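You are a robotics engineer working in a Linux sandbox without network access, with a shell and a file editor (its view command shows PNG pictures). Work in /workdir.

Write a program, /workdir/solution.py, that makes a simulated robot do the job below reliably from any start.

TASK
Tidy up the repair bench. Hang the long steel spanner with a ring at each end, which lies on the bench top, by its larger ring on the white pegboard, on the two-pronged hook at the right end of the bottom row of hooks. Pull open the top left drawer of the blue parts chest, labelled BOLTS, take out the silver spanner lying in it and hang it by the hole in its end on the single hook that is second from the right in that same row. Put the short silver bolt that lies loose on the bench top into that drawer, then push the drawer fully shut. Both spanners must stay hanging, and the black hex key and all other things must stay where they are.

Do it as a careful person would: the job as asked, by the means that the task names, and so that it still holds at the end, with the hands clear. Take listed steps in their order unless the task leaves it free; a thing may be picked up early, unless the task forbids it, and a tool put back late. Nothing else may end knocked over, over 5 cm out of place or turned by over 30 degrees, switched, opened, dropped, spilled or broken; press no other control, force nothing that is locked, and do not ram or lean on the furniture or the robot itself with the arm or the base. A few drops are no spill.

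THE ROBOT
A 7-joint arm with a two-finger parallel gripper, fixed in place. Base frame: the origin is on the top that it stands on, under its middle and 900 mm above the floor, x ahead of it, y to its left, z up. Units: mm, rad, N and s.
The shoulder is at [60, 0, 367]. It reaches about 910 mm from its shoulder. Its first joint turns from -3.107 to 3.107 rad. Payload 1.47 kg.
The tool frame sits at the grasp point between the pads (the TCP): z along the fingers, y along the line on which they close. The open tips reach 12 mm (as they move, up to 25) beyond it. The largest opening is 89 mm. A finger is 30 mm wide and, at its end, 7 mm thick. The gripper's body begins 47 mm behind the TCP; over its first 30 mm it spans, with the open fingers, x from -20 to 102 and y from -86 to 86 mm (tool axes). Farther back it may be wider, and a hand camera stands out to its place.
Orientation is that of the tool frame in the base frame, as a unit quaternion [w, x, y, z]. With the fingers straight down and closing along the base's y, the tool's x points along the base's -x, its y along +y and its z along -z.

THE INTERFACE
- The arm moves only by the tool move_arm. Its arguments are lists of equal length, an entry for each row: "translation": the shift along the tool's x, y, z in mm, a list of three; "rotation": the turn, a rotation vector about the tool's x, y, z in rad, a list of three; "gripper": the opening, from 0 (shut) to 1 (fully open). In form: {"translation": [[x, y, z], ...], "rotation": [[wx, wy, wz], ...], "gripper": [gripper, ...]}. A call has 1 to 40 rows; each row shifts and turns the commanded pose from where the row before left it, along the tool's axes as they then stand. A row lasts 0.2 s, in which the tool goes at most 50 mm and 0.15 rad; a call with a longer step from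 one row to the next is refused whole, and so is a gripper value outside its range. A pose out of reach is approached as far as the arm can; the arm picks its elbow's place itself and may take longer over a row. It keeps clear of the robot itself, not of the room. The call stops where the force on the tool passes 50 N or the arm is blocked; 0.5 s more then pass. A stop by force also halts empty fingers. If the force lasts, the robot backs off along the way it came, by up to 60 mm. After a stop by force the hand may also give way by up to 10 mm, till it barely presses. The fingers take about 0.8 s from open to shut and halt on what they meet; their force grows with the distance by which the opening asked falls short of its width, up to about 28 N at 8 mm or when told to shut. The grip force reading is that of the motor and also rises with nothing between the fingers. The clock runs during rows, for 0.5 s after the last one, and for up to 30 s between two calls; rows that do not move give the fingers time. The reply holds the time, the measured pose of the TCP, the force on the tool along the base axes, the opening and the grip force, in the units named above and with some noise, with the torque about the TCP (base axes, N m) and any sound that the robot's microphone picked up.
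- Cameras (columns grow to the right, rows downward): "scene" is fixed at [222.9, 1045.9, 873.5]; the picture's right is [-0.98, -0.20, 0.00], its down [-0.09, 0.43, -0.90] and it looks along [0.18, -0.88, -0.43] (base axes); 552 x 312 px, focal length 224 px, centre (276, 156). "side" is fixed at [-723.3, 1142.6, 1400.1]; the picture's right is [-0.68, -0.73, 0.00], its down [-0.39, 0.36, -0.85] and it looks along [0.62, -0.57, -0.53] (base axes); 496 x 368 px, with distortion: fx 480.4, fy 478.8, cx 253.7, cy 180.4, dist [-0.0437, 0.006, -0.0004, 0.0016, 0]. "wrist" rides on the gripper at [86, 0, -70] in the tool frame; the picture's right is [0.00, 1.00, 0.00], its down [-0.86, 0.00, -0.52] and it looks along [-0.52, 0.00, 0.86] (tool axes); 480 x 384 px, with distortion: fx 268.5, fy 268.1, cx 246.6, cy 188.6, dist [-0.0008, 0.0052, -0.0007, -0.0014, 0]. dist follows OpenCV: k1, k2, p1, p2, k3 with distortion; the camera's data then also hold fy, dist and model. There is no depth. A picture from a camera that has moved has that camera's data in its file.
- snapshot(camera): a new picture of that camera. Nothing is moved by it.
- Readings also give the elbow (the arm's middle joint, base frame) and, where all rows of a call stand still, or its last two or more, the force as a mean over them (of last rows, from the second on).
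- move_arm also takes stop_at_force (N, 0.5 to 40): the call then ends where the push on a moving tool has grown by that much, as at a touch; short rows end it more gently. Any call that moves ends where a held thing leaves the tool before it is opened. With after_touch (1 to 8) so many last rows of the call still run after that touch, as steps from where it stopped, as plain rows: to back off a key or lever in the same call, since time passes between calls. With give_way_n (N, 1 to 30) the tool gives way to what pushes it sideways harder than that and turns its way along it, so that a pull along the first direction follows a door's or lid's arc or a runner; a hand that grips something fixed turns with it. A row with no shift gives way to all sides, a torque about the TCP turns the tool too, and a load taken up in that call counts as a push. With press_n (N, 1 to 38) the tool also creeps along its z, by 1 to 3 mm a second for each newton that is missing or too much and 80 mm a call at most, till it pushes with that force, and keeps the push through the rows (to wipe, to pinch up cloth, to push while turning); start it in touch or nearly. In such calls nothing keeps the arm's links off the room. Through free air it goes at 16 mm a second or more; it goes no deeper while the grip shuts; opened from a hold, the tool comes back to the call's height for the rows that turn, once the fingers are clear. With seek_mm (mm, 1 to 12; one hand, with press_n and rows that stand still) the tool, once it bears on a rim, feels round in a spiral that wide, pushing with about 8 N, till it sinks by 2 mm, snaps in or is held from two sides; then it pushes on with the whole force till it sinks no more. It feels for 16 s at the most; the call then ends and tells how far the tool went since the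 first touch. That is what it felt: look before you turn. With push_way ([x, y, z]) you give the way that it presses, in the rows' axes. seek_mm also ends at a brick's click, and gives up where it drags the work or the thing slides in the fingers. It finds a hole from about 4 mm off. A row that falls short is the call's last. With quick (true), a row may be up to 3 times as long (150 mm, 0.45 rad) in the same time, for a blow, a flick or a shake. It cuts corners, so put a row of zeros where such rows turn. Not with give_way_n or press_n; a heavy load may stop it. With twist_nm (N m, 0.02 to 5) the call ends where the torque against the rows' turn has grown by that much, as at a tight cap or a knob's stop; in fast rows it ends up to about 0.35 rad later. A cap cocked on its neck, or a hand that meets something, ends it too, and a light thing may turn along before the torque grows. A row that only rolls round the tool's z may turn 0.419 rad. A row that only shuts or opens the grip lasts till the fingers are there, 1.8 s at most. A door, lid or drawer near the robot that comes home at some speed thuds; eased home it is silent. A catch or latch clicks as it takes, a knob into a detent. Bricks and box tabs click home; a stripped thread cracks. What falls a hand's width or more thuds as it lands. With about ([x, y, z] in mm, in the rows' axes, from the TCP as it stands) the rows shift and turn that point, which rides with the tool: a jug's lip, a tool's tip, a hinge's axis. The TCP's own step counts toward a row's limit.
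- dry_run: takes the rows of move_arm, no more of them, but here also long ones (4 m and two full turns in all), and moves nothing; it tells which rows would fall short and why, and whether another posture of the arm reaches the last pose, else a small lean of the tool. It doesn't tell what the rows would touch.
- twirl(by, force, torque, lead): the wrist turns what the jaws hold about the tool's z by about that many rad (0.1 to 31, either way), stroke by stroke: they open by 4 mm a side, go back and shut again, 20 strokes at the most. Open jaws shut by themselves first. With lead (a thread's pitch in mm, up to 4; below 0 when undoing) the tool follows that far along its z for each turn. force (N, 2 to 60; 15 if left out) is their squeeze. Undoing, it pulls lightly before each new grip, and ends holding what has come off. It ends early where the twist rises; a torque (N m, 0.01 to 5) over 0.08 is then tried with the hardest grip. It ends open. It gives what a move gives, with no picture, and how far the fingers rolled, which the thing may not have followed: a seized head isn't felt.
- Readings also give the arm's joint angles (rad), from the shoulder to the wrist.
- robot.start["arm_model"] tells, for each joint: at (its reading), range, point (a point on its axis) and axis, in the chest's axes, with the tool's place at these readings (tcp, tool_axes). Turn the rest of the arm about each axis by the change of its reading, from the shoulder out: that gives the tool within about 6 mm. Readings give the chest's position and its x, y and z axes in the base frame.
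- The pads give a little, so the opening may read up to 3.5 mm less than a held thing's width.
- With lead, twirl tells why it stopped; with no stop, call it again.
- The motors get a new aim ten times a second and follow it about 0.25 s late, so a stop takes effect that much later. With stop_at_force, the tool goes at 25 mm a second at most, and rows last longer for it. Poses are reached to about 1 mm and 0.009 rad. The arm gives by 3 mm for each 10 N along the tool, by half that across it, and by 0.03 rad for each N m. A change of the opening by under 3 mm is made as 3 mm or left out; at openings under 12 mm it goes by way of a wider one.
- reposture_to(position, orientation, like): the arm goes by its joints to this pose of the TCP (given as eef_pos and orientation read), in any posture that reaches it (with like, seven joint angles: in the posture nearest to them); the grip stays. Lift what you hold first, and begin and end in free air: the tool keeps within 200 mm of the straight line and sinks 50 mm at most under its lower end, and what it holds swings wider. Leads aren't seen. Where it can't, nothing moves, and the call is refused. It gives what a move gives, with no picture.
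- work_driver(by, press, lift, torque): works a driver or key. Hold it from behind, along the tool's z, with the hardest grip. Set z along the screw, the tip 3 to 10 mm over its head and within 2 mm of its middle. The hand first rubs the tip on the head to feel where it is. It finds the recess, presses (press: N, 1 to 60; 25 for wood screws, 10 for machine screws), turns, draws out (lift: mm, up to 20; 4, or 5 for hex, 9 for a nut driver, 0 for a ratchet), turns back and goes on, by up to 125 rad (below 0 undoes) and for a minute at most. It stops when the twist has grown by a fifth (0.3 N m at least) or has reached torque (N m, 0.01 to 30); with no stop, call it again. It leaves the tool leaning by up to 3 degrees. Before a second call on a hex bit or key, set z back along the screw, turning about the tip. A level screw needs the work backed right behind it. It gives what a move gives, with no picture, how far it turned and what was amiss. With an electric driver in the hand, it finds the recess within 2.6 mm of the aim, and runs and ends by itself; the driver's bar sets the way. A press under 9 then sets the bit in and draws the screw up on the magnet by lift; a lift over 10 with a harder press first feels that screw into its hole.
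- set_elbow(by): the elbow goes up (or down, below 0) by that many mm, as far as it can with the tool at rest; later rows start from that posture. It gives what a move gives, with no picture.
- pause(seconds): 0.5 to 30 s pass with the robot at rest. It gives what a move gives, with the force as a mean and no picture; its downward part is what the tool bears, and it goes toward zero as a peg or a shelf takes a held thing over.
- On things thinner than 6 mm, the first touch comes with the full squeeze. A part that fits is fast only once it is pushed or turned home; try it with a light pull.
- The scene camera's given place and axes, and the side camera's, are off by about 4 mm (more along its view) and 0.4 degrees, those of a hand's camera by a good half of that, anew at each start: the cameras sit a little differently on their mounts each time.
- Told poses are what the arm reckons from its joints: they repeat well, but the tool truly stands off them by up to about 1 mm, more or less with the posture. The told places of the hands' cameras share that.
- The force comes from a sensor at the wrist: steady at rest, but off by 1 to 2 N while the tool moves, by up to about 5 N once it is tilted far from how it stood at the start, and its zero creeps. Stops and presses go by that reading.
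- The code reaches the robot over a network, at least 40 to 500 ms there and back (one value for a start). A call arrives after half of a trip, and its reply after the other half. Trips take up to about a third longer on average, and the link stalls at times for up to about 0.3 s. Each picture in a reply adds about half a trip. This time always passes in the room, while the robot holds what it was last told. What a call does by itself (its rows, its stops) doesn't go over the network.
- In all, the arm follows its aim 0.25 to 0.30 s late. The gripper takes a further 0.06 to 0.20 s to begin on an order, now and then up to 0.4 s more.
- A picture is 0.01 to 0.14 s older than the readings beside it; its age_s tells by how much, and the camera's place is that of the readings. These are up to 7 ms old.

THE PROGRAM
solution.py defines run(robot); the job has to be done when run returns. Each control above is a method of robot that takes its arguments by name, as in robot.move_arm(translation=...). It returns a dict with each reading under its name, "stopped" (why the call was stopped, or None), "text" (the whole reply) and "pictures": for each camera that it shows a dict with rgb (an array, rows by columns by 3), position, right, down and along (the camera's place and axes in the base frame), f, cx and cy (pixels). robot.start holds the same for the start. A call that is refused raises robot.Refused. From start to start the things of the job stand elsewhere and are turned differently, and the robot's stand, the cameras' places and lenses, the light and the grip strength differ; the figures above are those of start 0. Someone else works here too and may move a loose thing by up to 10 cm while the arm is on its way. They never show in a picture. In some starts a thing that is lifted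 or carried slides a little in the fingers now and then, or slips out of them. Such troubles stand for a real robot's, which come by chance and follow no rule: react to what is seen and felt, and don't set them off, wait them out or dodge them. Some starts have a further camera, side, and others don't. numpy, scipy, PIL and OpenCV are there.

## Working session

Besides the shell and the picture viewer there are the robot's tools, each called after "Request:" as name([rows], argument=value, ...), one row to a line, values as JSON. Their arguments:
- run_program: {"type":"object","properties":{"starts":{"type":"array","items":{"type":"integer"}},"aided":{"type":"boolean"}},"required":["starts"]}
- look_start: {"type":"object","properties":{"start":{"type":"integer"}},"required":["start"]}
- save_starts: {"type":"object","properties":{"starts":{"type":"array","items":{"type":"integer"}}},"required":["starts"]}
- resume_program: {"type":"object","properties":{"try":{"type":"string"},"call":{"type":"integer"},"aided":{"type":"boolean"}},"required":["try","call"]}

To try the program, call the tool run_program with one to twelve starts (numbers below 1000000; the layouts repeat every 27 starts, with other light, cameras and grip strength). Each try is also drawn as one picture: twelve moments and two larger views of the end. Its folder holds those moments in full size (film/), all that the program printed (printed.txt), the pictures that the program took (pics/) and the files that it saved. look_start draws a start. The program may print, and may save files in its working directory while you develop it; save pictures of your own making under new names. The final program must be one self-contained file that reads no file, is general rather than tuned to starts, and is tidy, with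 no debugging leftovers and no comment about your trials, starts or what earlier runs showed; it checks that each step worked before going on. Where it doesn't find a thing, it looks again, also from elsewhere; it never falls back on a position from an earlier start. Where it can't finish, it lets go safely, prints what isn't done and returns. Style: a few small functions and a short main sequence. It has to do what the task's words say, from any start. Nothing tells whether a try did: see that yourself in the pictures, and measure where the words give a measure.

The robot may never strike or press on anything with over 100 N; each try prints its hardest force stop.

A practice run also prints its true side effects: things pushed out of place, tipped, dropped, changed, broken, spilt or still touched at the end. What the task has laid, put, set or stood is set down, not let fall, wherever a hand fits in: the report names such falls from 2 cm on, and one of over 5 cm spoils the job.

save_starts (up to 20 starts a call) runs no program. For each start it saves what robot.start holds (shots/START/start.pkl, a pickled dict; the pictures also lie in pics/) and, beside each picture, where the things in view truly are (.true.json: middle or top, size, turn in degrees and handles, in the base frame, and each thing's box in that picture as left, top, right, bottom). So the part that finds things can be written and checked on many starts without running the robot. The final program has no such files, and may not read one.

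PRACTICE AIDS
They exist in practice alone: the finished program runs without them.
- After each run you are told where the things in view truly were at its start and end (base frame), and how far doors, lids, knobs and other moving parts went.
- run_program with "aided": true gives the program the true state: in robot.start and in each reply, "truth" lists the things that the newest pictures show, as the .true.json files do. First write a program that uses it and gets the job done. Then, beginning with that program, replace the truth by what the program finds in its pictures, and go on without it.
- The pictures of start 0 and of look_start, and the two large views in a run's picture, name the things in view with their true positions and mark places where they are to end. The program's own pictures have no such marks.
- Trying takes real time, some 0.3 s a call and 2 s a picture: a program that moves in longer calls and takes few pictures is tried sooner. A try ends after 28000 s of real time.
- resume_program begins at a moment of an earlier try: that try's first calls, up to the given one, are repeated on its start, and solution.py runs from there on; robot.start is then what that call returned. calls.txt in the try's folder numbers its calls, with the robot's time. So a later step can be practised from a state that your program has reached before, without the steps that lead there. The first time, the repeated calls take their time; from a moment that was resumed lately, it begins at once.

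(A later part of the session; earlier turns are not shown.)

```bash
cd /workdir && ls && ls dev && wc -l dev/p_*.py final.py && cat dev/p_head.py dev/p_arm.py
```

```text
build.sh
dev
final.py
mont.py
pics
runs
shots
solution.py
start0
summ.py
v
crops.py
ed.py
ex1.py
ex2.py
ex3.py
ex4.py
ex_lib.py
ex_lib2.py
offl.py
p_arm.py
p_bot.py
p_find.py
p_grasp.py
p_head.py
p_task.py
p_things.py
p_vis.py
rep.py
showfits.py
t_bolt.py
t_bolt2.py
t_cal.py
t_col.py
t_dr.py
t_dr2.py
t_dr3.py
t_flip.py
t_frame.py
t_frame2.py
t_frame3.py
t_g4.py
t_grasp.py
t_grasp2.py
t_grasp3.py
t_nw.py
t_plan.py
t_plan2.py
t_things.py
t_things2.py
t_wall.py
util.py
z_log.py
   133 dev/p_arm.py
   126 dev/p_bot.py
    81 dev/p_find.py
   143 dev/p_grasp.py
   100 dev/p_head.py
   335 dev/p_task.py
   103 dev/p_things.py
    91 dev/p_vis.py
  1112 final.py
  2224 total
import collections
import contextlib
import functools
import itertools

import cv2
import numpy as np
from scipy import ndimage
from scipy.spatial.transform import Rotation

# The furniture, in mm from the front left foot of the parts chest. Boxes are two opposite corners.
RIGHT, IN, UP = np.eye(3)
CHEST = (598, 180, 358)
BENCH = ((-730, -400), (625, 200))
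BENCH_TOP = ((-730, -400, 0), (625, 200, 0))
CHEST_TOP = ((-25, -25, 358), (598, 195, 358))
ROOM = [((-765, -405, -100), (640, 210, 5)),        # bench
        ((-2, -30, 0), (600, 210, 362)),            # chest and its knobs
        ((-765, 70, 0), (-190, 210, 125)),          # cartons along the wall
        ((-765, 95, 500), (80, 210, 1000)),         # pegboard and what is on it
        ((-3000, 197, -900), (3000, 700, 3000)),    # back wall
        ((657, -3000, -900), (1100, 700, 3000))]    # side wall

# The BOLTS drawer: its knob when it is shut, and its shape when it is pulled out.
KNOB, KNOB_WIDTH, TRAVEL = np.array([104, -25, 298.0]), 17.6, 120
OPEN_DRAWER = ((8, -150, 270), (200, 0, 346))
DRAWER_FLOOR = ((12, -118, 278), (196, 37, 278))
DRAWER_MOUTH = np.array([104, -59, 278.0])
DRAWER_WALLS = [((0, -130, 270), (208, -118.5, 344.5)), ((0, 37, 270), (208, 60, 344.5)),
                ((0, -130, 270), (12.5, 40, 344.5)), ((195.5, -130, 270), (208, 40, 344.5)),
                ((-2, -0.5, 353), (600, 180, 358)), ((-2, -0.5, 0), (6, 180, 358)), ((200, -0.5, 0), (600, 180, 358))]

# A hook: the middle between the bends of its prongs, how far they are to each side of it, and their length.
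# A ring goes over the raised tip at one of the `tilts` to it, and is left `depth` mm behind the bend.
Hook = collections.namedtuple("Hook", "bend spread length tilts depth")
DOUBLE_HOOK = Hook(np.array([37, 111.3, 722.4]), 11, 82, (0.4, 0.58), 25)
SINGLE_HOOK = Hook(np.array([-217, 121.4, 721.8]), 0, 72, (0.12, 0.24, 0.36), 6.5)
TIP, PRONG = np.array([0, -7.6, 18]), np.array([0, 1, -0.052])


class Failed(Exception):
    """A step did not work."""


# ---------------------------------------------------------------- geometry

def unit(v):
    v = np.asarray(v, float)
    return v / np.linalg.norm(v, axis=-1, keepdims=True)


def frame(position, z, x):
    """The pose at `position` with this z axis, and its x axis as near to `x` as it can be."""
    z = unit(z)
    x = unit(x - z * np.dot(x, z))
    pose = np.eye(4)
    pose[:3] = np.c_[x, np.cross(z, x), z, position]
    return pose


def heading(yaw):
    return np.array([np.cos(yaw), np.sin(yaw), 0])


def yaw_of(pose):
    return np.arctan2(pose[1, 0], pose[0, 0])


def moved(pose, shift):
    pose = pose.copy()
    pose[:3, 3] += shift
    return pose


def place(pose, points):
    return np.asarray(points, float) @ pose[:3, :3].T + pose[:3, 3]


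def apart(a, b):
    """How far two poses differ, in mm; a turn counts as it shows 100 mm from its axis."""
    return np.linalg.norm((a - b)[:3] * (100, 100, 100, 1), axis=0).max()


def between(a, b, step, turn):
    """Poses from a (left out) to b, no more than `step` mm and `turn` rad apart."""
    shift = b[:3, 3] - a[:3, 3]
    spin = Rotation.from_matrix(a[:3, :3].T @ b[:3, :3]).as_rotvec()
    count = int(max(np.linalg.norm(shift) / step, np.linalg.norm(spin) / turn)) + 1
    poses = [moved(a, shift * (k + 1) / count) for k in range(count)]
    for k, pose in enumerate(poses):
        pose[:3, :3] = a[:3, :3] @ Rotation.from_rotvec(spin * (k + 1) / count).as_matrix()
    return poses


def box_distance(points, boxes):
    """The signed distance of each point from the nearest box."""
    boxes = np.asarray(boxes)
    gap = np.maximum(boxes[:, 0] - points[..., None, :], points[..., None, :] - boxes[:, 1])
    return (np.linalg.norm(np.maximum(gap, 0), axis=-1) + np.minimum(gap.max(-1), 0)).min(-1)


# ---------------------------------------------------------------- arm model and planning

STAND = [((-145, -140, 0), (145, 225, 102)), ((-150, 120, 0), (-80, 195, 890)), ((-110, 85, 785), (-5, 195, 895))]
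HAND_BALLS = np.array([(0, 0, -250, 50), (0, 0, -190, 47), (0, 0, -135, 52), (0, 35, -85, 40), (0, -35, -85, 40),
                       (0, 50, -40, 30), (0, -50, -40, 30), (0, 35, 0, 25), (0, -35, 0, 25), (88, 0, -78, 28)], float)


def length(path):
    return np.linalg.norm(np.diff(path, axis=0), axis=1).sum()


class Arm:
    """Kinematics of the arm, for many postures at once, and its distance from what is around it."""

    def __init__(self, start):
        model, origin = start["arm_model"], np.array(start["chest position"])
        self.at, self.axes = np.array(model["at"]), unit(model["axis"])
        self.points = np.array(model["point"]) + origin
        self.low, self.high = np.array(model["range"]).T
        self.low[[3, 5]] = 0.65, 0.2  # the elbow and the wrist stay a little bent
        self.tool = frame(model["tcp"] + origin, model["tool_axes"][2], model["tool_axes"][0])
        self.random = np.random.default_rng(0)

    def forward(self, q):
        """The tool poses, and the points and axes of the joints."""
        turn, shift = np.tile(np.eye(3), (len(q), 1, 1)), np.zeros((len(q), 3))
        points, axes = [], []
        for point, axis, angle in zip(self.points, self.axes, (q - self.at).T):
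            points.append(turn @ point + shift)
            axes.append(turn @ axis)
            skew, angle = np.cross(np.eye(3), axis), angle[:, None, None]
            turn = turn @ (np.eye(3) + np.sin(angle) * skew + (1 - np.cos(angle)) * skew @ skew)
            shift = points[-1] - turn @ point
        tool = np.tile(np.eye(4), (len(q), 1, 1))
        tool[:, :3, :3], tool[:, :3, 3] = turn @ self.tool[:3, :3], turn @ self.tool[:3, 3] + shift
        return tool, np.stack(points, 1), np.stack(axes, 1)

    def inverse(self, pose, q, rounds):
        """Postures near q that reach the pose, and which of them do."""
        for _ in range(rounds):
            tool, points, axes = self.forward(q)
            spin = Rotation.from_matrix(pose[:3, :3] @ tool[:, :3, :3].transpose(0, 2, 1)).as_rotvec()
            error = np.c_[(pose[:3, 3] - tool[:, :3, 3]) / 300, spin]
            jac = np.concatenate([np.cross(axes, tool[:, None, :3, 3] - points) / 300, axes], 2)
            step = (jac @ np.linalg.solve(jac.transpose(0, 2, 1) @ jac + 1e-3 * np.eye(6), error[..., None]))[..., 0]
            q = np.clip(q + step / np.maximum(1, np.abs(step).max(1, keepdims=True) / 0.4), self.low + 0.03, self.high - 0.03)
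        return q, np.abs(error).max(1) < 0.003

    def balls(self, q, hand):
        """Centres and radii of balls that cover the column (4), upper arm (5), forearm (6) and hand."""
        tool, p, a = self.forward(q)
        p, a = p.transpose(1, 0, 2), a.transpose(1, 0, 2)
        links = [(p[0] - UP * depth, 58) for depth in (0, 80, 160, 230)]
        links += [(p[1] + 70 * a[1] + 35 * a[2], 72), (p[1] + 30 * a[1] + 130 * a[2], 60), (p[1] + 205 * a[2], 55),
                  (p[3] + 5 * a[3], 60), (p[3] - 75 * a[3], 62), (p[4] - 265 * a[4] - 65 * a[3], 62),
                  (p[4] - 230 * a[4], 58), (p[4] - 160 * a[4], 52), (p[4] - 80 * a[4] - 35 * a[5], 52),
                  (p[4] - 50 * a[5], 48), (p[4] + 15 * a[5], 52)]
        in_hand = hand[:, :3] @ tool[:, :3, :3].transpose(0, 2, 1) + tool[:, None, :3, 3]
        centres = np.concatenate([np.stack([centre for centre, _ in links], 1), in_hand], 1)
        return centres, np.r_[[radius for _, radius in links], hand[:, 3]]

    def clearance(self, q, room, hand):
        """How far (mm) each posture keeps from the room, the stand and the arm itself."""
        centres, radii = self.balls(q, hand)
        to_room, boxes = room
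        gaps = [box_distance(place(to_room, centres[:, 7:]), boxes) - radii[7:],
                box_distance(centres[:, 5:], STAND) - radii[5:] + 15]
        for near, far in ((slice(0, 7), slice(12, None)), (slice(7, 11), slice(17, None))):
            apart = np.linalg.norm(centres[:, near, None] - centres[:, None, far], axis=-1)
            gaps.append((apart - radii[near, None] - radii[far]).min(1) + 15)
        return np.concatenate(gaps, 1).min(1)

    def postures(self, poses, now, room, hand):
        """The best postures, with their scores, for the first pose from which the arm can go on through the others."""
        seeds = self.random.uniform(self.low, self.high, (300, 7))
        seeds[:60] = now + self.random.normal(0, 0.5, (60, 7))
        seeds[0] = now
        first, good = self.inverse(poses[0], seeds, 50)
        first = first[good]
        first = q = first[self.clearance(first, room, hand) > 10] if len(first) else first
        score = np.full(len(q), 70.0)
        for pose in [poses[0]] + [p for a, b in zip(poses, poses[1:]) for p in between(a, b, 40, 0.2)]:
            if not len(q):
                break
            q, good = self.inverse(pose, q, 5)
            spare = np.minimum(q - self.low, self.high - q).min(1)
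            score = np.minimum.reduce([score, self.clearance(q, room, HAND_BALLS[:3]), 200 * spare])
            good &= score > 10
            first, q, score = first[good], q[good], score[good]
        score = score - 8 * np.linalg.norm(first - now, axis=1)
        return [(score[k], first[k]) for k in np.argsort(-score)[:3]]

    def route(self, start, goal, room, hand):
        """Postures from start to goal between which the joints can move straight, or None."""
        ends = self.clearance(np.array([start, goal]), room, hand)

        def free(a, b):
            q = np.linspace(a, b, int(np.abs(b - a).max() / 0.05) + 2)
            needed = np.minimum.reduce([np.full(len(q), 35.0), ends[0] - 3 + 25 * np.abs(q - start).max(1),
                                        ends[1] - 3 + 25 * np.abs(q - goal).max(1)])
            return (self.clearance(q, room, hand) > needed).all()

        def shortened(path):
            rest, path = np.concatenate([np.linspace(a, b, 6)[1:] for a, b in zip(path, path[1:])]), path[:1]
            while len(rest):
                far = next((k for k in range(len(rest) - 1, 0, -1) if free(path[-1], rest[k])), 0)
                path, rest = path + [rest[far]], rest[far + 1:]
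            return path

        if free(start, goal):
            return [start, goal]
        trees, found = ([[start]], [[goal]]), []
        for attempt in range(400):
            tree, other = trees[attempt % 2], trees[1 - attempt % 2]
            aim = start + self.random.random() * (goal - start) + self.random.normal(0, 0.3 + attempt / 200, 7)
            aim = np.clip(aim, self.low + 0.15, self.high - 0.15)
            branch, link = (min(t, key=lambda path: np.linalg.norm(path[-1] - aim)) for t in (tree, other))
            if free(branch[-1], aim):
                tree.append(branch + [aim])
                if free(aim, link[-1]):
                    found.append((tree[-1] + link[::-1])[::1 - 2 * (attempt % 2)])
            if len(found) > 3:
                break
        return shortened(shortened(min(found, key=length)[::-1])[::-1]) if found else None

    def stages(self, a, b):
        """Postures from a (left out) to b, between which the tool goes nearly straight."""
        first, middle, last = self.forward(np.array([a, (a + b) / 2, b]))[0][:, :3, 3]
        bulge, sag = np.linalg.norm(middle - (first + last) / 2), min(first[2], last[2]) - middle[2]
        if np.abs(b - a).max() < 1 and bulge < 90 and sag < 25:
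            return [b]
        return self.stages(a, (a + b) / 2) + self.stages((a + b) / 2, b)
```

```bash
cd /workdir && cat dev/p_vis.py dev/p_find.py dev/p_things.py
```

```text
# ---------------------------------------------------------------- pictures

class View:
    """A picture, and where the points of one frame (`origin`, a pose in the base frame) fall in it."""

    def __init__(self, picture, origin):
        left, _, right = np.linalg.svd([picture["right"], picture["down"], picture["along"]])
        self.axes = left @ right @ origin[:3, :3]
        self.eye = place(np.linalg.inv(origin), picture["position"])
        self.focal = np.array([picture["f"], picture.get("fy", picture["f"])])
        self.centre = np.array([picture["cx"], picture["cy"]]) - 0.5
        self.dist = picture.get("dist", np.zeros(5))
        self.rgb = np.asarray(picture["rgb"], np.float32)
        self.fields = {}

    def project(self, points):
        x, y, depth = np.moveaxis(((points - self.eye) @ self.axes.T).astype(np.float32), -1, 0)
        x, y = (np.clip(v / np.maximum(depth, 1), -2, 2) for v in (x, y))
        k1, k2, p1, p2, k3 = map(float, self.dist)
        r = x * x + y * y
        gain = 1 + r * (k1 + r * (k2 + r * k3)) + 2 * (p1 * y + p2 * x)
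        return (np.stack([x * gain + p2 * r, y * gain + p1 * r], -1) * self.focal + self.centre).astype(np.float32)

    def sample(self, image, points):
        """The image's values at points (rows, columns, 3); zero outside the picture."""
        return cv2.remap(image, self.project(points), None, cv2.INTER_LINEAR)

    def fit(self, pieces, blur):
        """How well each outline (outlines, pieces, 2 ends, 3) lies on edges: a value for each piece, 1 at best."""
        if blur not in self.fields:
            self.fields[blur] = edge_field(self.rgb, blur)
        ends = self.project(pieces)
        field = cv2.remap(self.fields[blur], (ends[:, :, 0] + ends[:, :, 1]) / 2, None, cv2.INTER_LINEAR)
        return (field * doubled(ends[:, :, 1] - ends[:, :, 0])).sum(-1)


def doubled(way):
    """The direction of a line as (cos, sin) of twice its angle, the same for both of its senses."""
    x, y = way[..., 0], way[..., 1]
    return np.stack([x * x - y * y, 2 * x * y], -1) / (x * x + y * y + 1e-9)[..., None]


def edge_field(rgb, blur):
    """The doubled direction of the edges, weighted by a strength that levels off."""
    level = cv2.GaussianBlur(np.sqrt(rgb + 4), (0, 0), 0.7)
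    dx, dy = cv2.Sobel(level, -1, 1, 0) / 8, cv2.Sobel(level, -1, 0, 1) / 8
    power = (dx * dx + dy * dy).mean(-1)
    field = np.dstack([(dy * dy - dx * dx).mean(-1), -2 * (dx * dy).mean(-1)]) / ((power + 0.012) ** 0.78)[..., None]
    return cv2.GaussianBlur(field, (0, 0), blur) if blur else field


def polyline(corners, step):
    """A line through the corners, cut into short pieces."""
    corners = np.asarray(corners, float)
    runs = [np.linspace(a, b, int(np.linalg.norm(b - a) / step) + 2) for a, b in zip(corners, corners[1:])]
    return np.concatenate([np.stack([run[:-1], run[1:]], 1) for run in runs])


def circle(x, radius, z, first=0, last=360):
    angles = np.radians(np.linspace(first, last, int(np.radians(last - first) * radius / 1.3) + 2))
    return np.c_[x + radius * np.cos(angles), radius * np.sin(angles), np.full(len(angles), z)]


def posed(pose, changes):
    """The pose after each change: a shift and a rotation vector, in the pose's own axes."""
    poses = np.tile(np.eye(4), (len(changes), 1, 1))
    poses[:, :3, :3], poses[:, :3, 3] = Rotation.from_rotvec(changes[:, 3:]).as_matrix(), changes[:, :3]
    return pose @ poses


def refine(views, outline, pose, spread, trials=1500):
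    """The pose, within about `spread` (3 shifts, 3 turns) of the given one, where the outline best meets the edges."""
    random, outlines = np.random.default_rng(0), [outline(view, pose) for view in views]

    def score(changes, blur):
        poses = posed(pose, changes).astype(np.float32)
        return np.concatenate([view.fit((pieces.reshape(-1, 3).astype(np.float32) @ poses[:, :3, :3].transpose(0, 2, 1)
                                         + poses[:, None, :3, 3]).reshape(len(poses), -1, 2, 3), blur)
                               for view, pieces in zip(views, outlines)], 1).mean(1)

    spread = np.asarray(spread, float)
    best = random.uniform(-1, 1, (trials, 6)) * spread
    for blur in (3, 2, 2, 1, 1, 1, 0, 0, 0, 0):
        elite = best[np.argsort(-score(best, blur))[:20]]
        steps = elite[random.integers(20, size=400)] - elite[random.integers(20, size=400)]
        steps = steps * random.random((400, 1)) + random.normal(0, 0.005 + 0.015 * blur, (400, 6)) * spread
        best = np.clip(np.r_[np.zeros((1, 6)), elite, elite[random.integers(20, size=400)] + steps], -1.3 * spread, 1.3 * spread)
    scores = score(best, 0)
    return posed(pose, best[[scores.argmax()]])[0], scores.max()


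def flat_map(view, image, height, xs, ys):
    """The image as it lies on the level plane at that height, over a grid."""
    return view.sample(image, np.dstack([*np.meshgrid(xs, ys), np.full((len(ys), len(xs)), height)]))


def warmth(view):
    """High on wood, near zero on grey and below zero on blue."""
    red, _, blue = cv2.split(cv2.GaussianBlur(view.rgb, (0, 0), 0.8))
    return (red - blue) / (red + blue + 15)


def bare(view):
    """Near one where the picture shows anything but wood."""
    return np.clip((0.34 - warmth(view)) * 7, 0, 1)


def locate_bench(pictures):
    """The rough pose of the chest's front left foot, from where its blue top and the wooden bench top show."""
    cell, grid = 15, np.arange(-1500, 1501, 15.0)
    views = [View(picture, np.eye(4)) for picture in pictures]
    blue = sum(flat_map(v, np.clip((-warmth(v) - 0.1) * 12, -0.5, 1), CHEST[2], grid, grid) for v in views)
    wood = sum(flat_map(v, np.clip((warmth(v) - 0.3) * 12, -0.5, 1), 0, grid, grid) for v in views)
    x, y = np.meshgrid(*[np.arange(-66, 67) * cell] * 2)
    best = (-np.inf, None)
    for yaw in np.radians(np.arange(0, 360, 3)):
        right, back = x * np.cos(yaw) + y * np.sin(yaw), y * np.cos(yaw) - x * np.sin(yaw)
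        score = 0
        for image, low, high, rim in ((blue, (0, 0), CHEST[:2], 45), (wood, BENCH[0], BENCH[1], 90)):
            outside = np.maximum.reduce([low[0] - right, right - high[0], low[1] - back, back - high[1]])
            inner, outer = outside < 0, (outside >= 0) & (outside < rim)
            template = inner / inner.sum() - 0.5 * outer / outer.sum()
            score = score + cv2.filter2D(image, -1, template.astype(np.float32), borderType=cv2.BORDER_CONSTANT)
        score[np.hypot(*np.meshgrid(grid, grid)) > 1000] = -np.inf
        row, column = np.unravel_index(score.argmax(), score.shape)
        if score[row, column] > best[0]:
            best = score[row, column], frame((grid[column], grid[row], 0), UP, np.array([np.cos(yaw), np.sin(yaw), 0]))
    return best[1]


def finger_outline(opening):
    y = opening / 2
    one = np.r_[polyline([(15.7, y + 7.2, -3), (15.7, y + 7.2, 9)], 0.9), polyline([(15.7, y + 6, 10), (15.7, y + 2, 10)], 0.3),
                polyline([(12, y, 10.6), (-12, y, 10.6)], 1.8), polyline([(-14.1, y, 9), (-14.1, y, -22)], 2.3)]
    return np.r_[one, one * [1, -1, 1]]


def chest_outline(view, pose):
    """The edges of the chest that the camera can see, and those of the bench top."""
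    eye, size = place(np.linalg.inv(pose), view.eye), np.array(CHEST)
    corners = [np.array(c) for c in itertools.product((0, 1), repeat=3)]
    lines = [polyline([a * size, b * size], 12) for a, b in itertools.combinations(corners, 2) if np.abs(a - b).sum() == 1
             and ((a == b) & np.where(a == 1, eye > size, eye < 0)).any()]
    (left, front), (right, back) = BENCH
    return np.concatenate(lines + [polyline([(0, back, 0), (left, back, 0), (left, front, 0), (right, front, 0), (right, 0, 0)], 30)])


def rod_outline(view, pose, rods, radius):
    """The two sides of each straight rod, as the camera sees them."""
    eye, sides = place(np.linalg.inv(pose), view.eye), []
    for a, b, step in rods:
        aside = radius * unit(np.cross(np.subtract(b, a), a - eye))
        sides += [polyline([a + sign * aside, b + sign * aside], step) for sign in (1, -1)]
    return np.concatenate(sides)


def hook_outline(view, pose, hook):
    bends = np.outer(np.unique((-hook.spread, hook.spread)), RIGHT)
    return rod_outline(view, pose, [rod for b in bends for rod in ((b + TIP, b, 1.5), (b, b + hook.length * PRONG, 4))], 2.2)


def drawer_outline(view, pose):
    """The label and the knob of the top left drawer."""
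    label = polyline([(59.3, -2, 317), (148.7, -2, 317), (148.7, -2, 339), (59.3, -2, 339), (59.3, -2, 317)], 4)
    return np.r_[label, polyline(circle(0, 8.8, 0)[:, [0, 2, 1]] + KNOB, 4), rod_outline(view, pose, [(KNOB, KNOB + 20 * IN, 2)], 8.8)]


def corner_outline(view, pose):
    """The chest's top left corner, with the drawer under the top left one."""
    edges = [polyline([(-1, 0, 150), (-1, 0, 358), (250, 0, 358)], 5), polyline([(10, 0, 353.5), (250, 0, 353.5)], 5)]
    return np.concatenate(edges + [drawer_outline(view, pose) - 90 * UP])

# ---------------------------------------------------------------- loose things

def mirrored(*parts):
    """The closed loop that has these points on one side of the x axis."""
    side = np.concatenate(parts)
    return np.r_[side, side[::-1] * [1, -1, 1], side[:1]]


def in_drawer(pose):
    return DRAWER_MOUTH[2] < pose[2, 3] < CHEST[2]


class Thing:
    """A long flat thing that lies along -x from the middle of its ring (or head), `rest` mm above what bears it.

    It is `width` wide where it is taken, which is `grip` mm along it, or further by one of the values of `leeway`.
    Its `rim`, if it has one, is a line that it covers only when it lies the right way round.
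    """

    def __init__(self, name, rest, width, grip, leeway, loops, rim=None):
        self.name, self.rest, self.width, self.loops = name, rest, width, loops
        self.grip, self.leeway, self.rim = grip, leeway, rim
        self.pieces = np.concatenate([polyline(loop, 2.5) for loop in loops])
        self.middle = RIGHT * (loops[0][:, 0].min() + loops[0][:, 0].max()) / 2
        self.reach, self.hole = np.ptp(loops[0][:, 0]) / 2, max(loop[0, 0] for loop in loops[1:] or loops)

    def under(self, pose, along):
        """The point of the ground under the thing, so far along it."""
        return place(pose, (-along, 0, -self.rest))

    def lying(self, point, yaw):
        """Its pose with its middle over that point of the ground."""
        return frame(point + self.rest * UP - self.middle[0] * heading(yaw), UP, heading(yaw))

    def outline(self, view, pose):
        """The pieces of the outline that the chest's top does not hide."""
        points = place(pose, self.pieces[:, 0])
        depth = (points + (view.eye - points) * (CHEST[2] - points[:, 2:]) / (view.eye[2] - points[:, 2:]))[:, 1]
        return self.pieces[depth < -2] if in_drawer(pose) and (depth < -2).mean() > 0.3 else self.pieces

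    def template(self, yaw, cell):
        """What the edges' directions and the share of bare metal are around the thing's middle."""
        half, turn = int(self.reach / cell) + 6, Rotation.from_rotvec(yaw * UP).as_matrix()[:2] / cell
        image = np.zeros((2 * half + 1, 2 * half + 1, 3), np.float32)
        ends = (self.pieces - self.middle) @ turn.T + half
        column, row = np.int32(np.round(ends.mean(1))).T
        np.add.at(image[..., :2], (row, column), doubled(ends[:, 1] - ends[:, 0]) / len(ends))
        loops = [np.int32(16 * ((loop - self.middle) @ turn.T + half)) for loop in self.loops]
        inside = cv2.fillPoly(np.zeros(image.shape[:2], np.uint8), loops, 1, shift=4)
        around = cv2.dilate(inside, np.ones((7, 7), np.uint8)) - inside
        image[..., 2] = inside / inside.sum() - around / around.sum()
        return image


RING_SPANNER = Thing("ring spanner", 3, 12, 62, (-16, 0, 16), [
    mirrored(circle(0, 18, 0, 0, 160), [(-17, 5.8, 2), (-144, 5.8, 2)], circle(-160, 17, 0, 22, 180)),
    circle(0, 12, 0), circle(-160, 11, 0)], rim=mirrored(circle(0, 17.5, 0, 40, 140)))
SILVER_SPANNER = Thing("silver spanner", 5, 13, 66, range(-28, 13, 4), [
    mirrored(circle(0, 10.6, 4, 0, 135), [(-10, 7.3, 2), (-20, 6.3, 2), (-40, 5.8, 2), (-70, 6.2, 2), (-100, 6.8, 2),
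                                          (-120, 7.5, 2), (-133, 9, 2)], circle(-149, 14.8, 2, 42, 140)),
    circle(0, 7, 4)])
BOLT = Thing("bolt", 9, 9, 23, (0, 3), [mirrored([(3.2, 8.4, 3), (-3.2, 8.4, 3), (-3.2, 4.1, 0), (-33.5, 4.1, -4)])],
             rim=mirrored(circle(0, 6.5, 3, 70, 110)))


def candidates(view, thing, surface, count):
    """The poses on a level surface (two opposite corners) that look most like the thing, with their scores."""
    cell, (low, high) = 2.0, np.array(surface, float)
    xs, ys = (np.arange(low[k] - 10, high[k] + 10, cell) for k in (0, 1))
    level = low[2] + thing.rest
    rgb = flat_map(view, view.rgb, level, xs, ys)
    seen = cv2.erode(flat_map(view, np.ones_like(view.rgb[..., 0]), level, xs, ys), np.ones((5, 5), np.uint8))
    metal = flat_map(view, bare(view), level, xs, ys)
    image = np.dstack([edge_field(rgb, 0.8) * seen[..., None], np.where(seen > 0.9, metal, 0.5)])
    best, yaws = np.full(seen.shape, -1.0), np.zeros(seen.shape)
    for yaw in np.linspace(0, 2 * np.pi, int(1.5 * thing.reach), endpoint=False):
        template = thing.template(yaw, cell)
        score = sum(cv2.filter2D(image[..., k], -1, template[..., k], borderType=cv2.BORDER_REPLICATE) for k in range(3))
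        margin = thing.reach * np.abs([np.cos(yaw), np.sin(yaw)]) - 4
        score[:, (xs < low[0] + margin[0]) | (xs > high[0] - margin[0])] = -1
        score[(ys < low[1] + margin[1]) | (ys > high[1] - margin[1])] = -1
        yaws[score > best], best = yaw, np.maximum(best, score)
    rows, columns = np.nonzero(best == ndimage.maximum_filter(best, 15))
    found = []
    for k in np.argsort(-best[rows, columns])[:count]:
        row, column = rows[k], columns[k]
        found.append((thing.lying(np.array([xs[column], ys[row], low[2]]), yaws[row, column]), best[row, column]))
    return found


def fit_thing(view, thing, pose, near):
    """The pose, within about `near` mm of the given one, where the thing fits the picture best, and its score."""
    return refine([view], thing.outline, pose, (near, near, 0, 0, 0, min(0.3, 1.5 * near / thing.reach)), 600)


def either_way(view, thing, pose, near):
    """The fits of the thing both ways round, the likelier first."""
    fits = [fit_thing(view, thing, start, near) for start in (pose, pose @ frame(2 * thing.middle, UP, -RIGHT))]
    if thing.rim is None:
        return sorted(fits, key=lambda fit: -fit[1])
    colour = np.abs(warmth(view))
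    return sorted(fits, key=lambda fit: view.sample(colour, place(fit[0], [thing.rim])).mean() - 0.2 * fit[1])
```

```bash
cd /workdir && cat dev/p_grasp.py dev/p_bot.py
```

```text
# ---------------------------------------------------------------- grasps

# A way to straddle a thing. A stroke goes on from there to the pose `last` and the opening `narrow`.
Grip = collections.namedtuple("Grip", "merit tool opening last narrow", defaults=(None, None))


def tip_depth(opening):
    """How far the finger tips reach beyond the TCP: they swing out as they close."""
    return np.sqrt(55 ** 2 - (opening / 2 - 9) ** 2) - 30


@functools.cache
def hand_points(opening):
    """Points along the outer edges of the fingers, their links, the gripper's body and the camera."""
    y, tip, swing = opening / 2, tip_depth(opening), np.arcsin((opening / 2 - 9) / 55) + 0.463
    knuckle = 35 + 55.5 * np.sin(swing), 55.5 * np.cos(swing) - 91
    lines = [[(15, y, tip), (15, y + 7, tip), (15, y + 7, tip - 36), (15, y, tip - 60)],
             [(7, y + 14, tip - 10), (7, y + 16, tip - 41), (7, y + 34, tip - 59), (7, *knuckle), (7, 50, knuckle[1] - 24)]]
    lines += [np.multiply(line, (-1, 1, 1)) for line in lines]
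    lines += [[(-20, 0, -47), (-20, 43, -47), (-14, 50, -50), (20, 50, -50), (27, 43, -47), (27, 0, -47)],
              [(-20, 45, -47), (-27, 45, -110)], [(27, 45, -47), (32, 45, -110)], [(-30, 20, -83), (-56, 20, -83), (-56, 20, -120)],
              [(40, 6, -120), (74, 14, -78), (97, 14, -63), (110, 14, -84)]]
    side = np.concatenate([polyline(line, 6)[:, 0] for line in lines] + [[line[-1] for line in lines]])
    return np.r_[side, side * [1, -1, 1]]


def pinch(point, yaw, lean, opening):
    """The tool pose that has the finger tips just over the ground on both sides of a point on it.

    The tool's x points to `yaw`, and the hand leans by `lean` toward its camera.
    """
    way, slope = heading(yaw), np.tan(abs(lean))
    tool = frame(point + UP, -UP * np.cos(lean) - way * np.sin(lean), way)
    corner = np.copysign(15, lean), 0, tip_depth(opening)
    ahead = np.copysign(min(30, 5 / (slope + 1e-9)) - 5 * slope, lean) / 2
    return moved(tool, way * ahead - tool[:3, :3] @ corner)


def backed(tool, distance):
    return moved(tool, -distance * tool[:3, 2])


def gaps(poses, points, boxes):
    """For each pose, how far the points that ride with it keep from the boxes."""
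    poses = np.float32(poses)
    return box_distance(np.float32(points) @ poses[:, :3, :3].transpose(0, 2, 1) + poses[:, None, :3, 3], np.float32(boxes)).min(1)


def path_gap(poses, points, boxes):
    return gaps([p for a, b in zip(poses, poses[1:]) for p in between(a, b, 7, 0.07)], points, boxes).min()


def roomy(grips, boxes, least, count):
    """The best of the grips that leave the hand room to come in along its axis."""
    kept = []
    for grip in sorted(grips, key=lambda grip: -grip.merit):
        if len(kept) >= count and grip.merit + 10 < kept[count - 1].merit:
            break
        if gaps([grip.tool], hand_points(grip.opening), boxes)[0] > least:
            gap = path_gap([backed(grip.tool, 100), grip.tool], hand_points(grip.opening), boxes)
            if gap > least:
                kept = sorted(kept + [grip._replace(merit=grip.merit + min(gap, 10))], key=lambda grip: -grip.merit)
    return kept[:count]


def pinches(thing, pose, wanted, openings, leans):
    """Grips across the thing, best with the `wanted` lean. A spanner's ring is on the camera's side, where it shows."""
    return [Grip(0.2 * opening - 0.12 * abs(shift) - 20 * abs(lean - wanted),
                 pinch(thing.under(pose, thing.grip + shift), yaw_of(pose) + flip, lean, opening), opening)
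            for opening, shift, lean in itertools.product(openings, thing.leeway, np.radians(leans))
            for flip in ((0, np.pi) if thing is BOLT else (0,))]


def open_grips(thing, pose, wanted, view, origin, boxes):
    """Grips on a thing that lies in the open, clear of the furniture, the robot's stand and what lies beside it."""
    grips, foreign = [], bare(view)
    for grip in pinches(thing, pose, wanted, (thing.width + 20, thing.width + 12), range(-24, 25, 12)):
        x, y = np.meshgrid(np.arange(-16, 17, 2), np.outer((1, -1), np.arange(thing.width / 2 + 6, grip.opening / 2 + 10)))
        along = place(np.linalg.inv(pose) @ grip.tool, (0, 0, tip_depth(grip.opening)))[0]
        clutter = view.sample(foreign, place(pose, np.dstack([x + along, y, 0 * x - thing.rest]))).mean()
        if path_gap([origin @ backed(grip.tool, 100), origin @ grip.tool], hand_points(grip.opening), STAND) > 2:
            grips.append(grip._replace(merit=grip.merit - 100 * clutter))
    return roomy(grips, boxes, 3, 10)


def twists(thing, pose, ring_forward):
    """Strokes that straddle a spanner slantwise and close part way, which turns it onto the drawer's diagonal."""
    yaw, options = yaw_of(pose), []
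    for opening, lean in itertools.product((40, 52, 64, 76, 88), np.radians(range(-40, 41, 4))):
        slope, angles = np.tan(abs(lean)) + 1e-9, np.radians(np.arange(75))
        skew = angles[opening * np.cos(angles) - min(30, 8 / slope + 8 * slope) * np.sin(angles) > thing.width + 9].max()
        for turn, flip, offset in itertools.product((skew, -skew), (0, np.pi), (14, 20, 26)):
            ring, way = heading(yaw + turn), yaw + turn + flip
            spare = np.arcsin(abs(ring[1])) - 0.82
            narrow = round((thing.width + 30 * np.sin(spare)) / np.cos(spare) + 3.5)
            offset = -offset * np.sign(ring[1])
            if spare > 0 and narrow < opening:
                first = pinch(thing.under(pose, -thing.middle[0] - offset), way, lean, opening)
                last = pinch(DRAWER_MOUTH + (offset * ring[0], 4, 0), way, 0, narrow)
                merit = 8 * ((offset > 0) == ring_forward) - 6 * abs(lean) - 0.2 * abs(abs(offset) - 20)
                options.append(Grip(merit, first, opening, last, narrow))
    return options


def rakes(thing, pose):
    """Strokes that reach behind a spanner deep in the drawer and draw it forward."""
    middle = thing.under(pose, -thing.middle[0])

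    def behind(depth, lean):
        tool = pinch(middle, np.pi / 2, lean, 24)
        return moved(tool, IN * (depth + 11 + 25 * abs(pose[1, 0]) - place(tool, (-15, 0, tip_depth(24)))[1]))

    leans = np.radians(range(-44, -15, 4)) if middle[1] > DRAWER_MOUTH[1] + 10 else []
    return [Grip(6 * lean - 20, behind(middle[1], lean), 24, behind(DRAWER_MOUTH[1], -0.3), 24) for lean in leans]


def drawer_grips(thing, pose, wanted):
    """Grips on a spanner in the drawer or, where the hand has no room for one, strokes that move it to a better place."""
    strokes = twists(thing, pose, wanted >= 0) + rakes(thing, pose)
    return (roomy(pinches(thing, pose, wanted, [thing.width + 13], range(-24, 25, 4)), DRAWER_WALLS, 4.5, 3)
            or roomy(strokes, DRAWER_WALLS, 4.5, 3) or roomy(strokes, DRAWER_WALLS, 2, 3))


def sweep(first, stroke):
    """The poses of a stroke, which keep the finger tips level while the fingers close."""
    poses = between(first, stroke.last, apart(first, stroke.last) / 24, 0.03)
    tips = [place(pose, hand_points(round(opening)))[:, 2].min()
            for pose, opening in zip([first] + poses, np.linspace(stroke.opening, stroke.narrow, len(poses) + 1))]
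    return [moved(pose, UP * (tips[0] + 0.5 - tip)) for pose, tip in zip(poses, tips[1:])]


def way_out_of_drawer(thing, held, tool):
    """Tool poses that lift the held thing, turn it across the drawer and take it up through the opening."""
    yaw = yaw_of(tool @ held)
    across = np.pi * np.round(yaw / np.pi)
    body, paths = place(held, thing.loops[0]), []
    for slant, lift, share in itertools.product((0.2, 0.35), (8, 20, 32), (0, 0.15, 0.35)):
        way = heading(across + np.clip(yaw - across, -slant, slant))
        last = frame(DRAWER_MOUTH + 50 * UP - thing.middle[0] * way, UP, way) @ np.linalg.inv(held)
        paths.append([tool, moved(tool, lift * UP + share * (last - tool)[:3, 3] * [1, 1, 0]), last, moved(last, 90 * UP)])
    return max(paths, key=lambda path: min(path_gap(path, hand_points(thing.width), DRAWER_WALLS) - 3, path_gap(path, body, DRAWER_WALLS)))[1:]


# ---------------------------------------------------------------- the robot

class Bot:
    """The robot, moved in the frame of the chest, with what it knows of the drawer and of the thing in its hand."""

    def __init__(self, robot):
        self.robot, self.arm, self.origin = robot, Arm(robot.start), np.eye(4)
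        self.drawer, self.thing, self.held, self.way_out, self.free_spot = 0, None, None, [], None
        self.read(robot.start)
        self.asked, fingers = self.opening, finger_outline(self.opening)
        view = View(robot.start["pictures"]["wrist"], self.tool)
        self.lens = -refine([view], lambda *_: fingers, np.eye(4), (8, 6, 8, 0, 0, 0.01))[0][:3, 3]

    @property
    def pose(self):
        return np.linalg.inv(self.origin) @ self.tool

    @property
    def boxes(self):
        return ROOM + [OPEN_DRAWER] * bool(self.drawer > 10)

    def read(self, reply):
        """Take in a reply, and tell whether its call ran to the end."""
        self.tool = np.eye(4)
        self.tool[:3] = np.c_[Rotation.from_quat(np.roll(reply["orientation"], -1)).as_matrix(), reply["eef_pos"]]
        self.joints, self.opening = np.array(reply["joint angles"]), reply["opening"]
        if self.thing and self.opening < 4:
            lost, self.thing = self.thing, None
            raise Failed(f"the {lost.name} slipped out of the fingers")
        return not reply.get("stopped")

    def picture(self):
        """A picture of the hand's camera, whose place is corrected by where the fingers show in it."""
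        picture = dict(self.robot.snapshot(camera="wrist")["pictures"]["wrist"])
        picture["position"] = picture["position"] + self.tool[:3, :3] @ self.lens
        return picture

    def view(self):
        return View(self.picture(), self.origin)

    def grip(self, opening):
        self.asked = opening
        self.read(self.robot.move_arm(translation=[[0, 0, 0]], rotation=[[0, 0, 0]], gripper=[min(opening / 89, 1)]))

    def release(self, opening):
        self.thing = None
        self.grip(opening)

    def move(self, *poses, step=45, force=None, opening=None):
        """Go through the poses in rows of `step` mm, but only up to a touch of `force`. Tell whether none came."""
        path = [self.pose]
        for pose in poses:
            path += between(path[-1], pose, step, min(0.14, step / 50))
        rows = [np.linalg.inv(a) @ b for a, b in zip(path, path[1:] + path[-1:])]
        openings = np.interp(np.arange(len(rows)), (-1, len(rows) - 2), (self.asked, opening or self.asked))
        self.asked = openings[-1]
        for k in range(0, len(rows), 40):
            part = np.array(rows[k:k + 40])
            if not self.read(self.robot.move_arm(
                    translation=part[:, :3, 3].tolist(), rotation=Rotation.from_matrix(part[:, :3, :3]).as_rotvec().tolist(),
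                    gripper=np.minimum(openings[k:k + 40] / 89, 1).tolist(), **({"stop_at_force": force} if force else {}))):
                return False
        return True

    def go(self, *poses, **how):
        """A move that has to arrive."""
        if not self.move(*poses, **how) or apart(self.pose, poses[-1]) > 6:
            raise Failed("the hand did not get where it should")

    def touch(self, pose, way, force):
        """Feel along `way` for something that is expected at the pose, and tell how far beyond it that was."""
        if self.move(moved(pose, -7 * way), step=15, force=8) and self.move(moved(pose, 9 * way), step=1, force=force):
            raise Failed("the hand felt nothing where it should")
        return (self.pose - pose)[:3, 3] @ way

    def back_out(self):
        """Return to free air, from wherever on the way out the hand is."""
        if self.way_out:
            nearest = np.argmin([apart(pose, self.pose) for pose in self.way_out])
            self.go(*self.way_out[nearest:], step=15, force=15)
        self.way_out = []

    def travel(self, options, merits=itertools.repeat(0), boxes=None):
        """Go to the first pose of one option, in a posture that reaches its other poses too, and return its number.

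        `boxes` are what the arm has to keep clear of at those poses, if that is not all that stands there now.
        """
        self.back_out()
        room, hand = (np.linalg.inv(self.origin), self.boxes), HAND_BALLS
        ahead = room[0], boxes or self.boxes
        if self.thing:
            along = np.outer(np.linspace(0, 2, 5), self.thing.middle)
            hand = np.r_[hand, np.c_[place(self.held, along), np.full(5, 22)]]
        for _ in range(3):
            goals = [(score + merit, number, posture) for number, (poses, merit) in enumerate(zip(options, merits))
                     for score, posture in self.arm.postures([self.origin @ pose for pose in poses], self.joints, ahead, hand)]
            if not goals:
                break
            best = (-np.inf, None, None)
            for score, number, posture in sorted(goals, key=lambda goal: -goal[0])[:8]:
                path = score > best[0] and self.arm.route(self.joints, posture, room, hand)
                if path:
                    best = max(best, (score - 12 * (length(path) - length([path[0], path[-1]])), number, path), key=lambda b: b[0])
            _, number, path = best
            if path and self.follow(path, self.origin @ options[number][0]):
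                return number
        raise Failed("the arm found no way")

    def follow(self, path, last):
        """Take the joints along a path that ends at the tool pose `last`; tell whether that worked."""
        stages = [q for a, b in zip(path, path[1:]) for q in self.arm.stages(a, b)]
        for posture in stages:
            tools = self.arm.forward(np.linspace(self.joints, posture, 6)[1:])[0]
            if posture is stages[-1]:
                tools[-1] = last
            turn = np.roll(Rotation.from_matrix(tools[-1, :3, :3]).as_quat(), 1)
            try:
                free = self.read(self.robot.reposture_to(position=tools[-1, :3, 3].tolist(), orientation=turn.tolist(),
                                                         like=posture.tolist()))
            except self.robot.Refused:
                free = self.move(*np.linalg.inv(self.origin) @ tools, step=25)
            if not free or apart(self.tool, tools[-1]) > 8:
                return False
        return True
```

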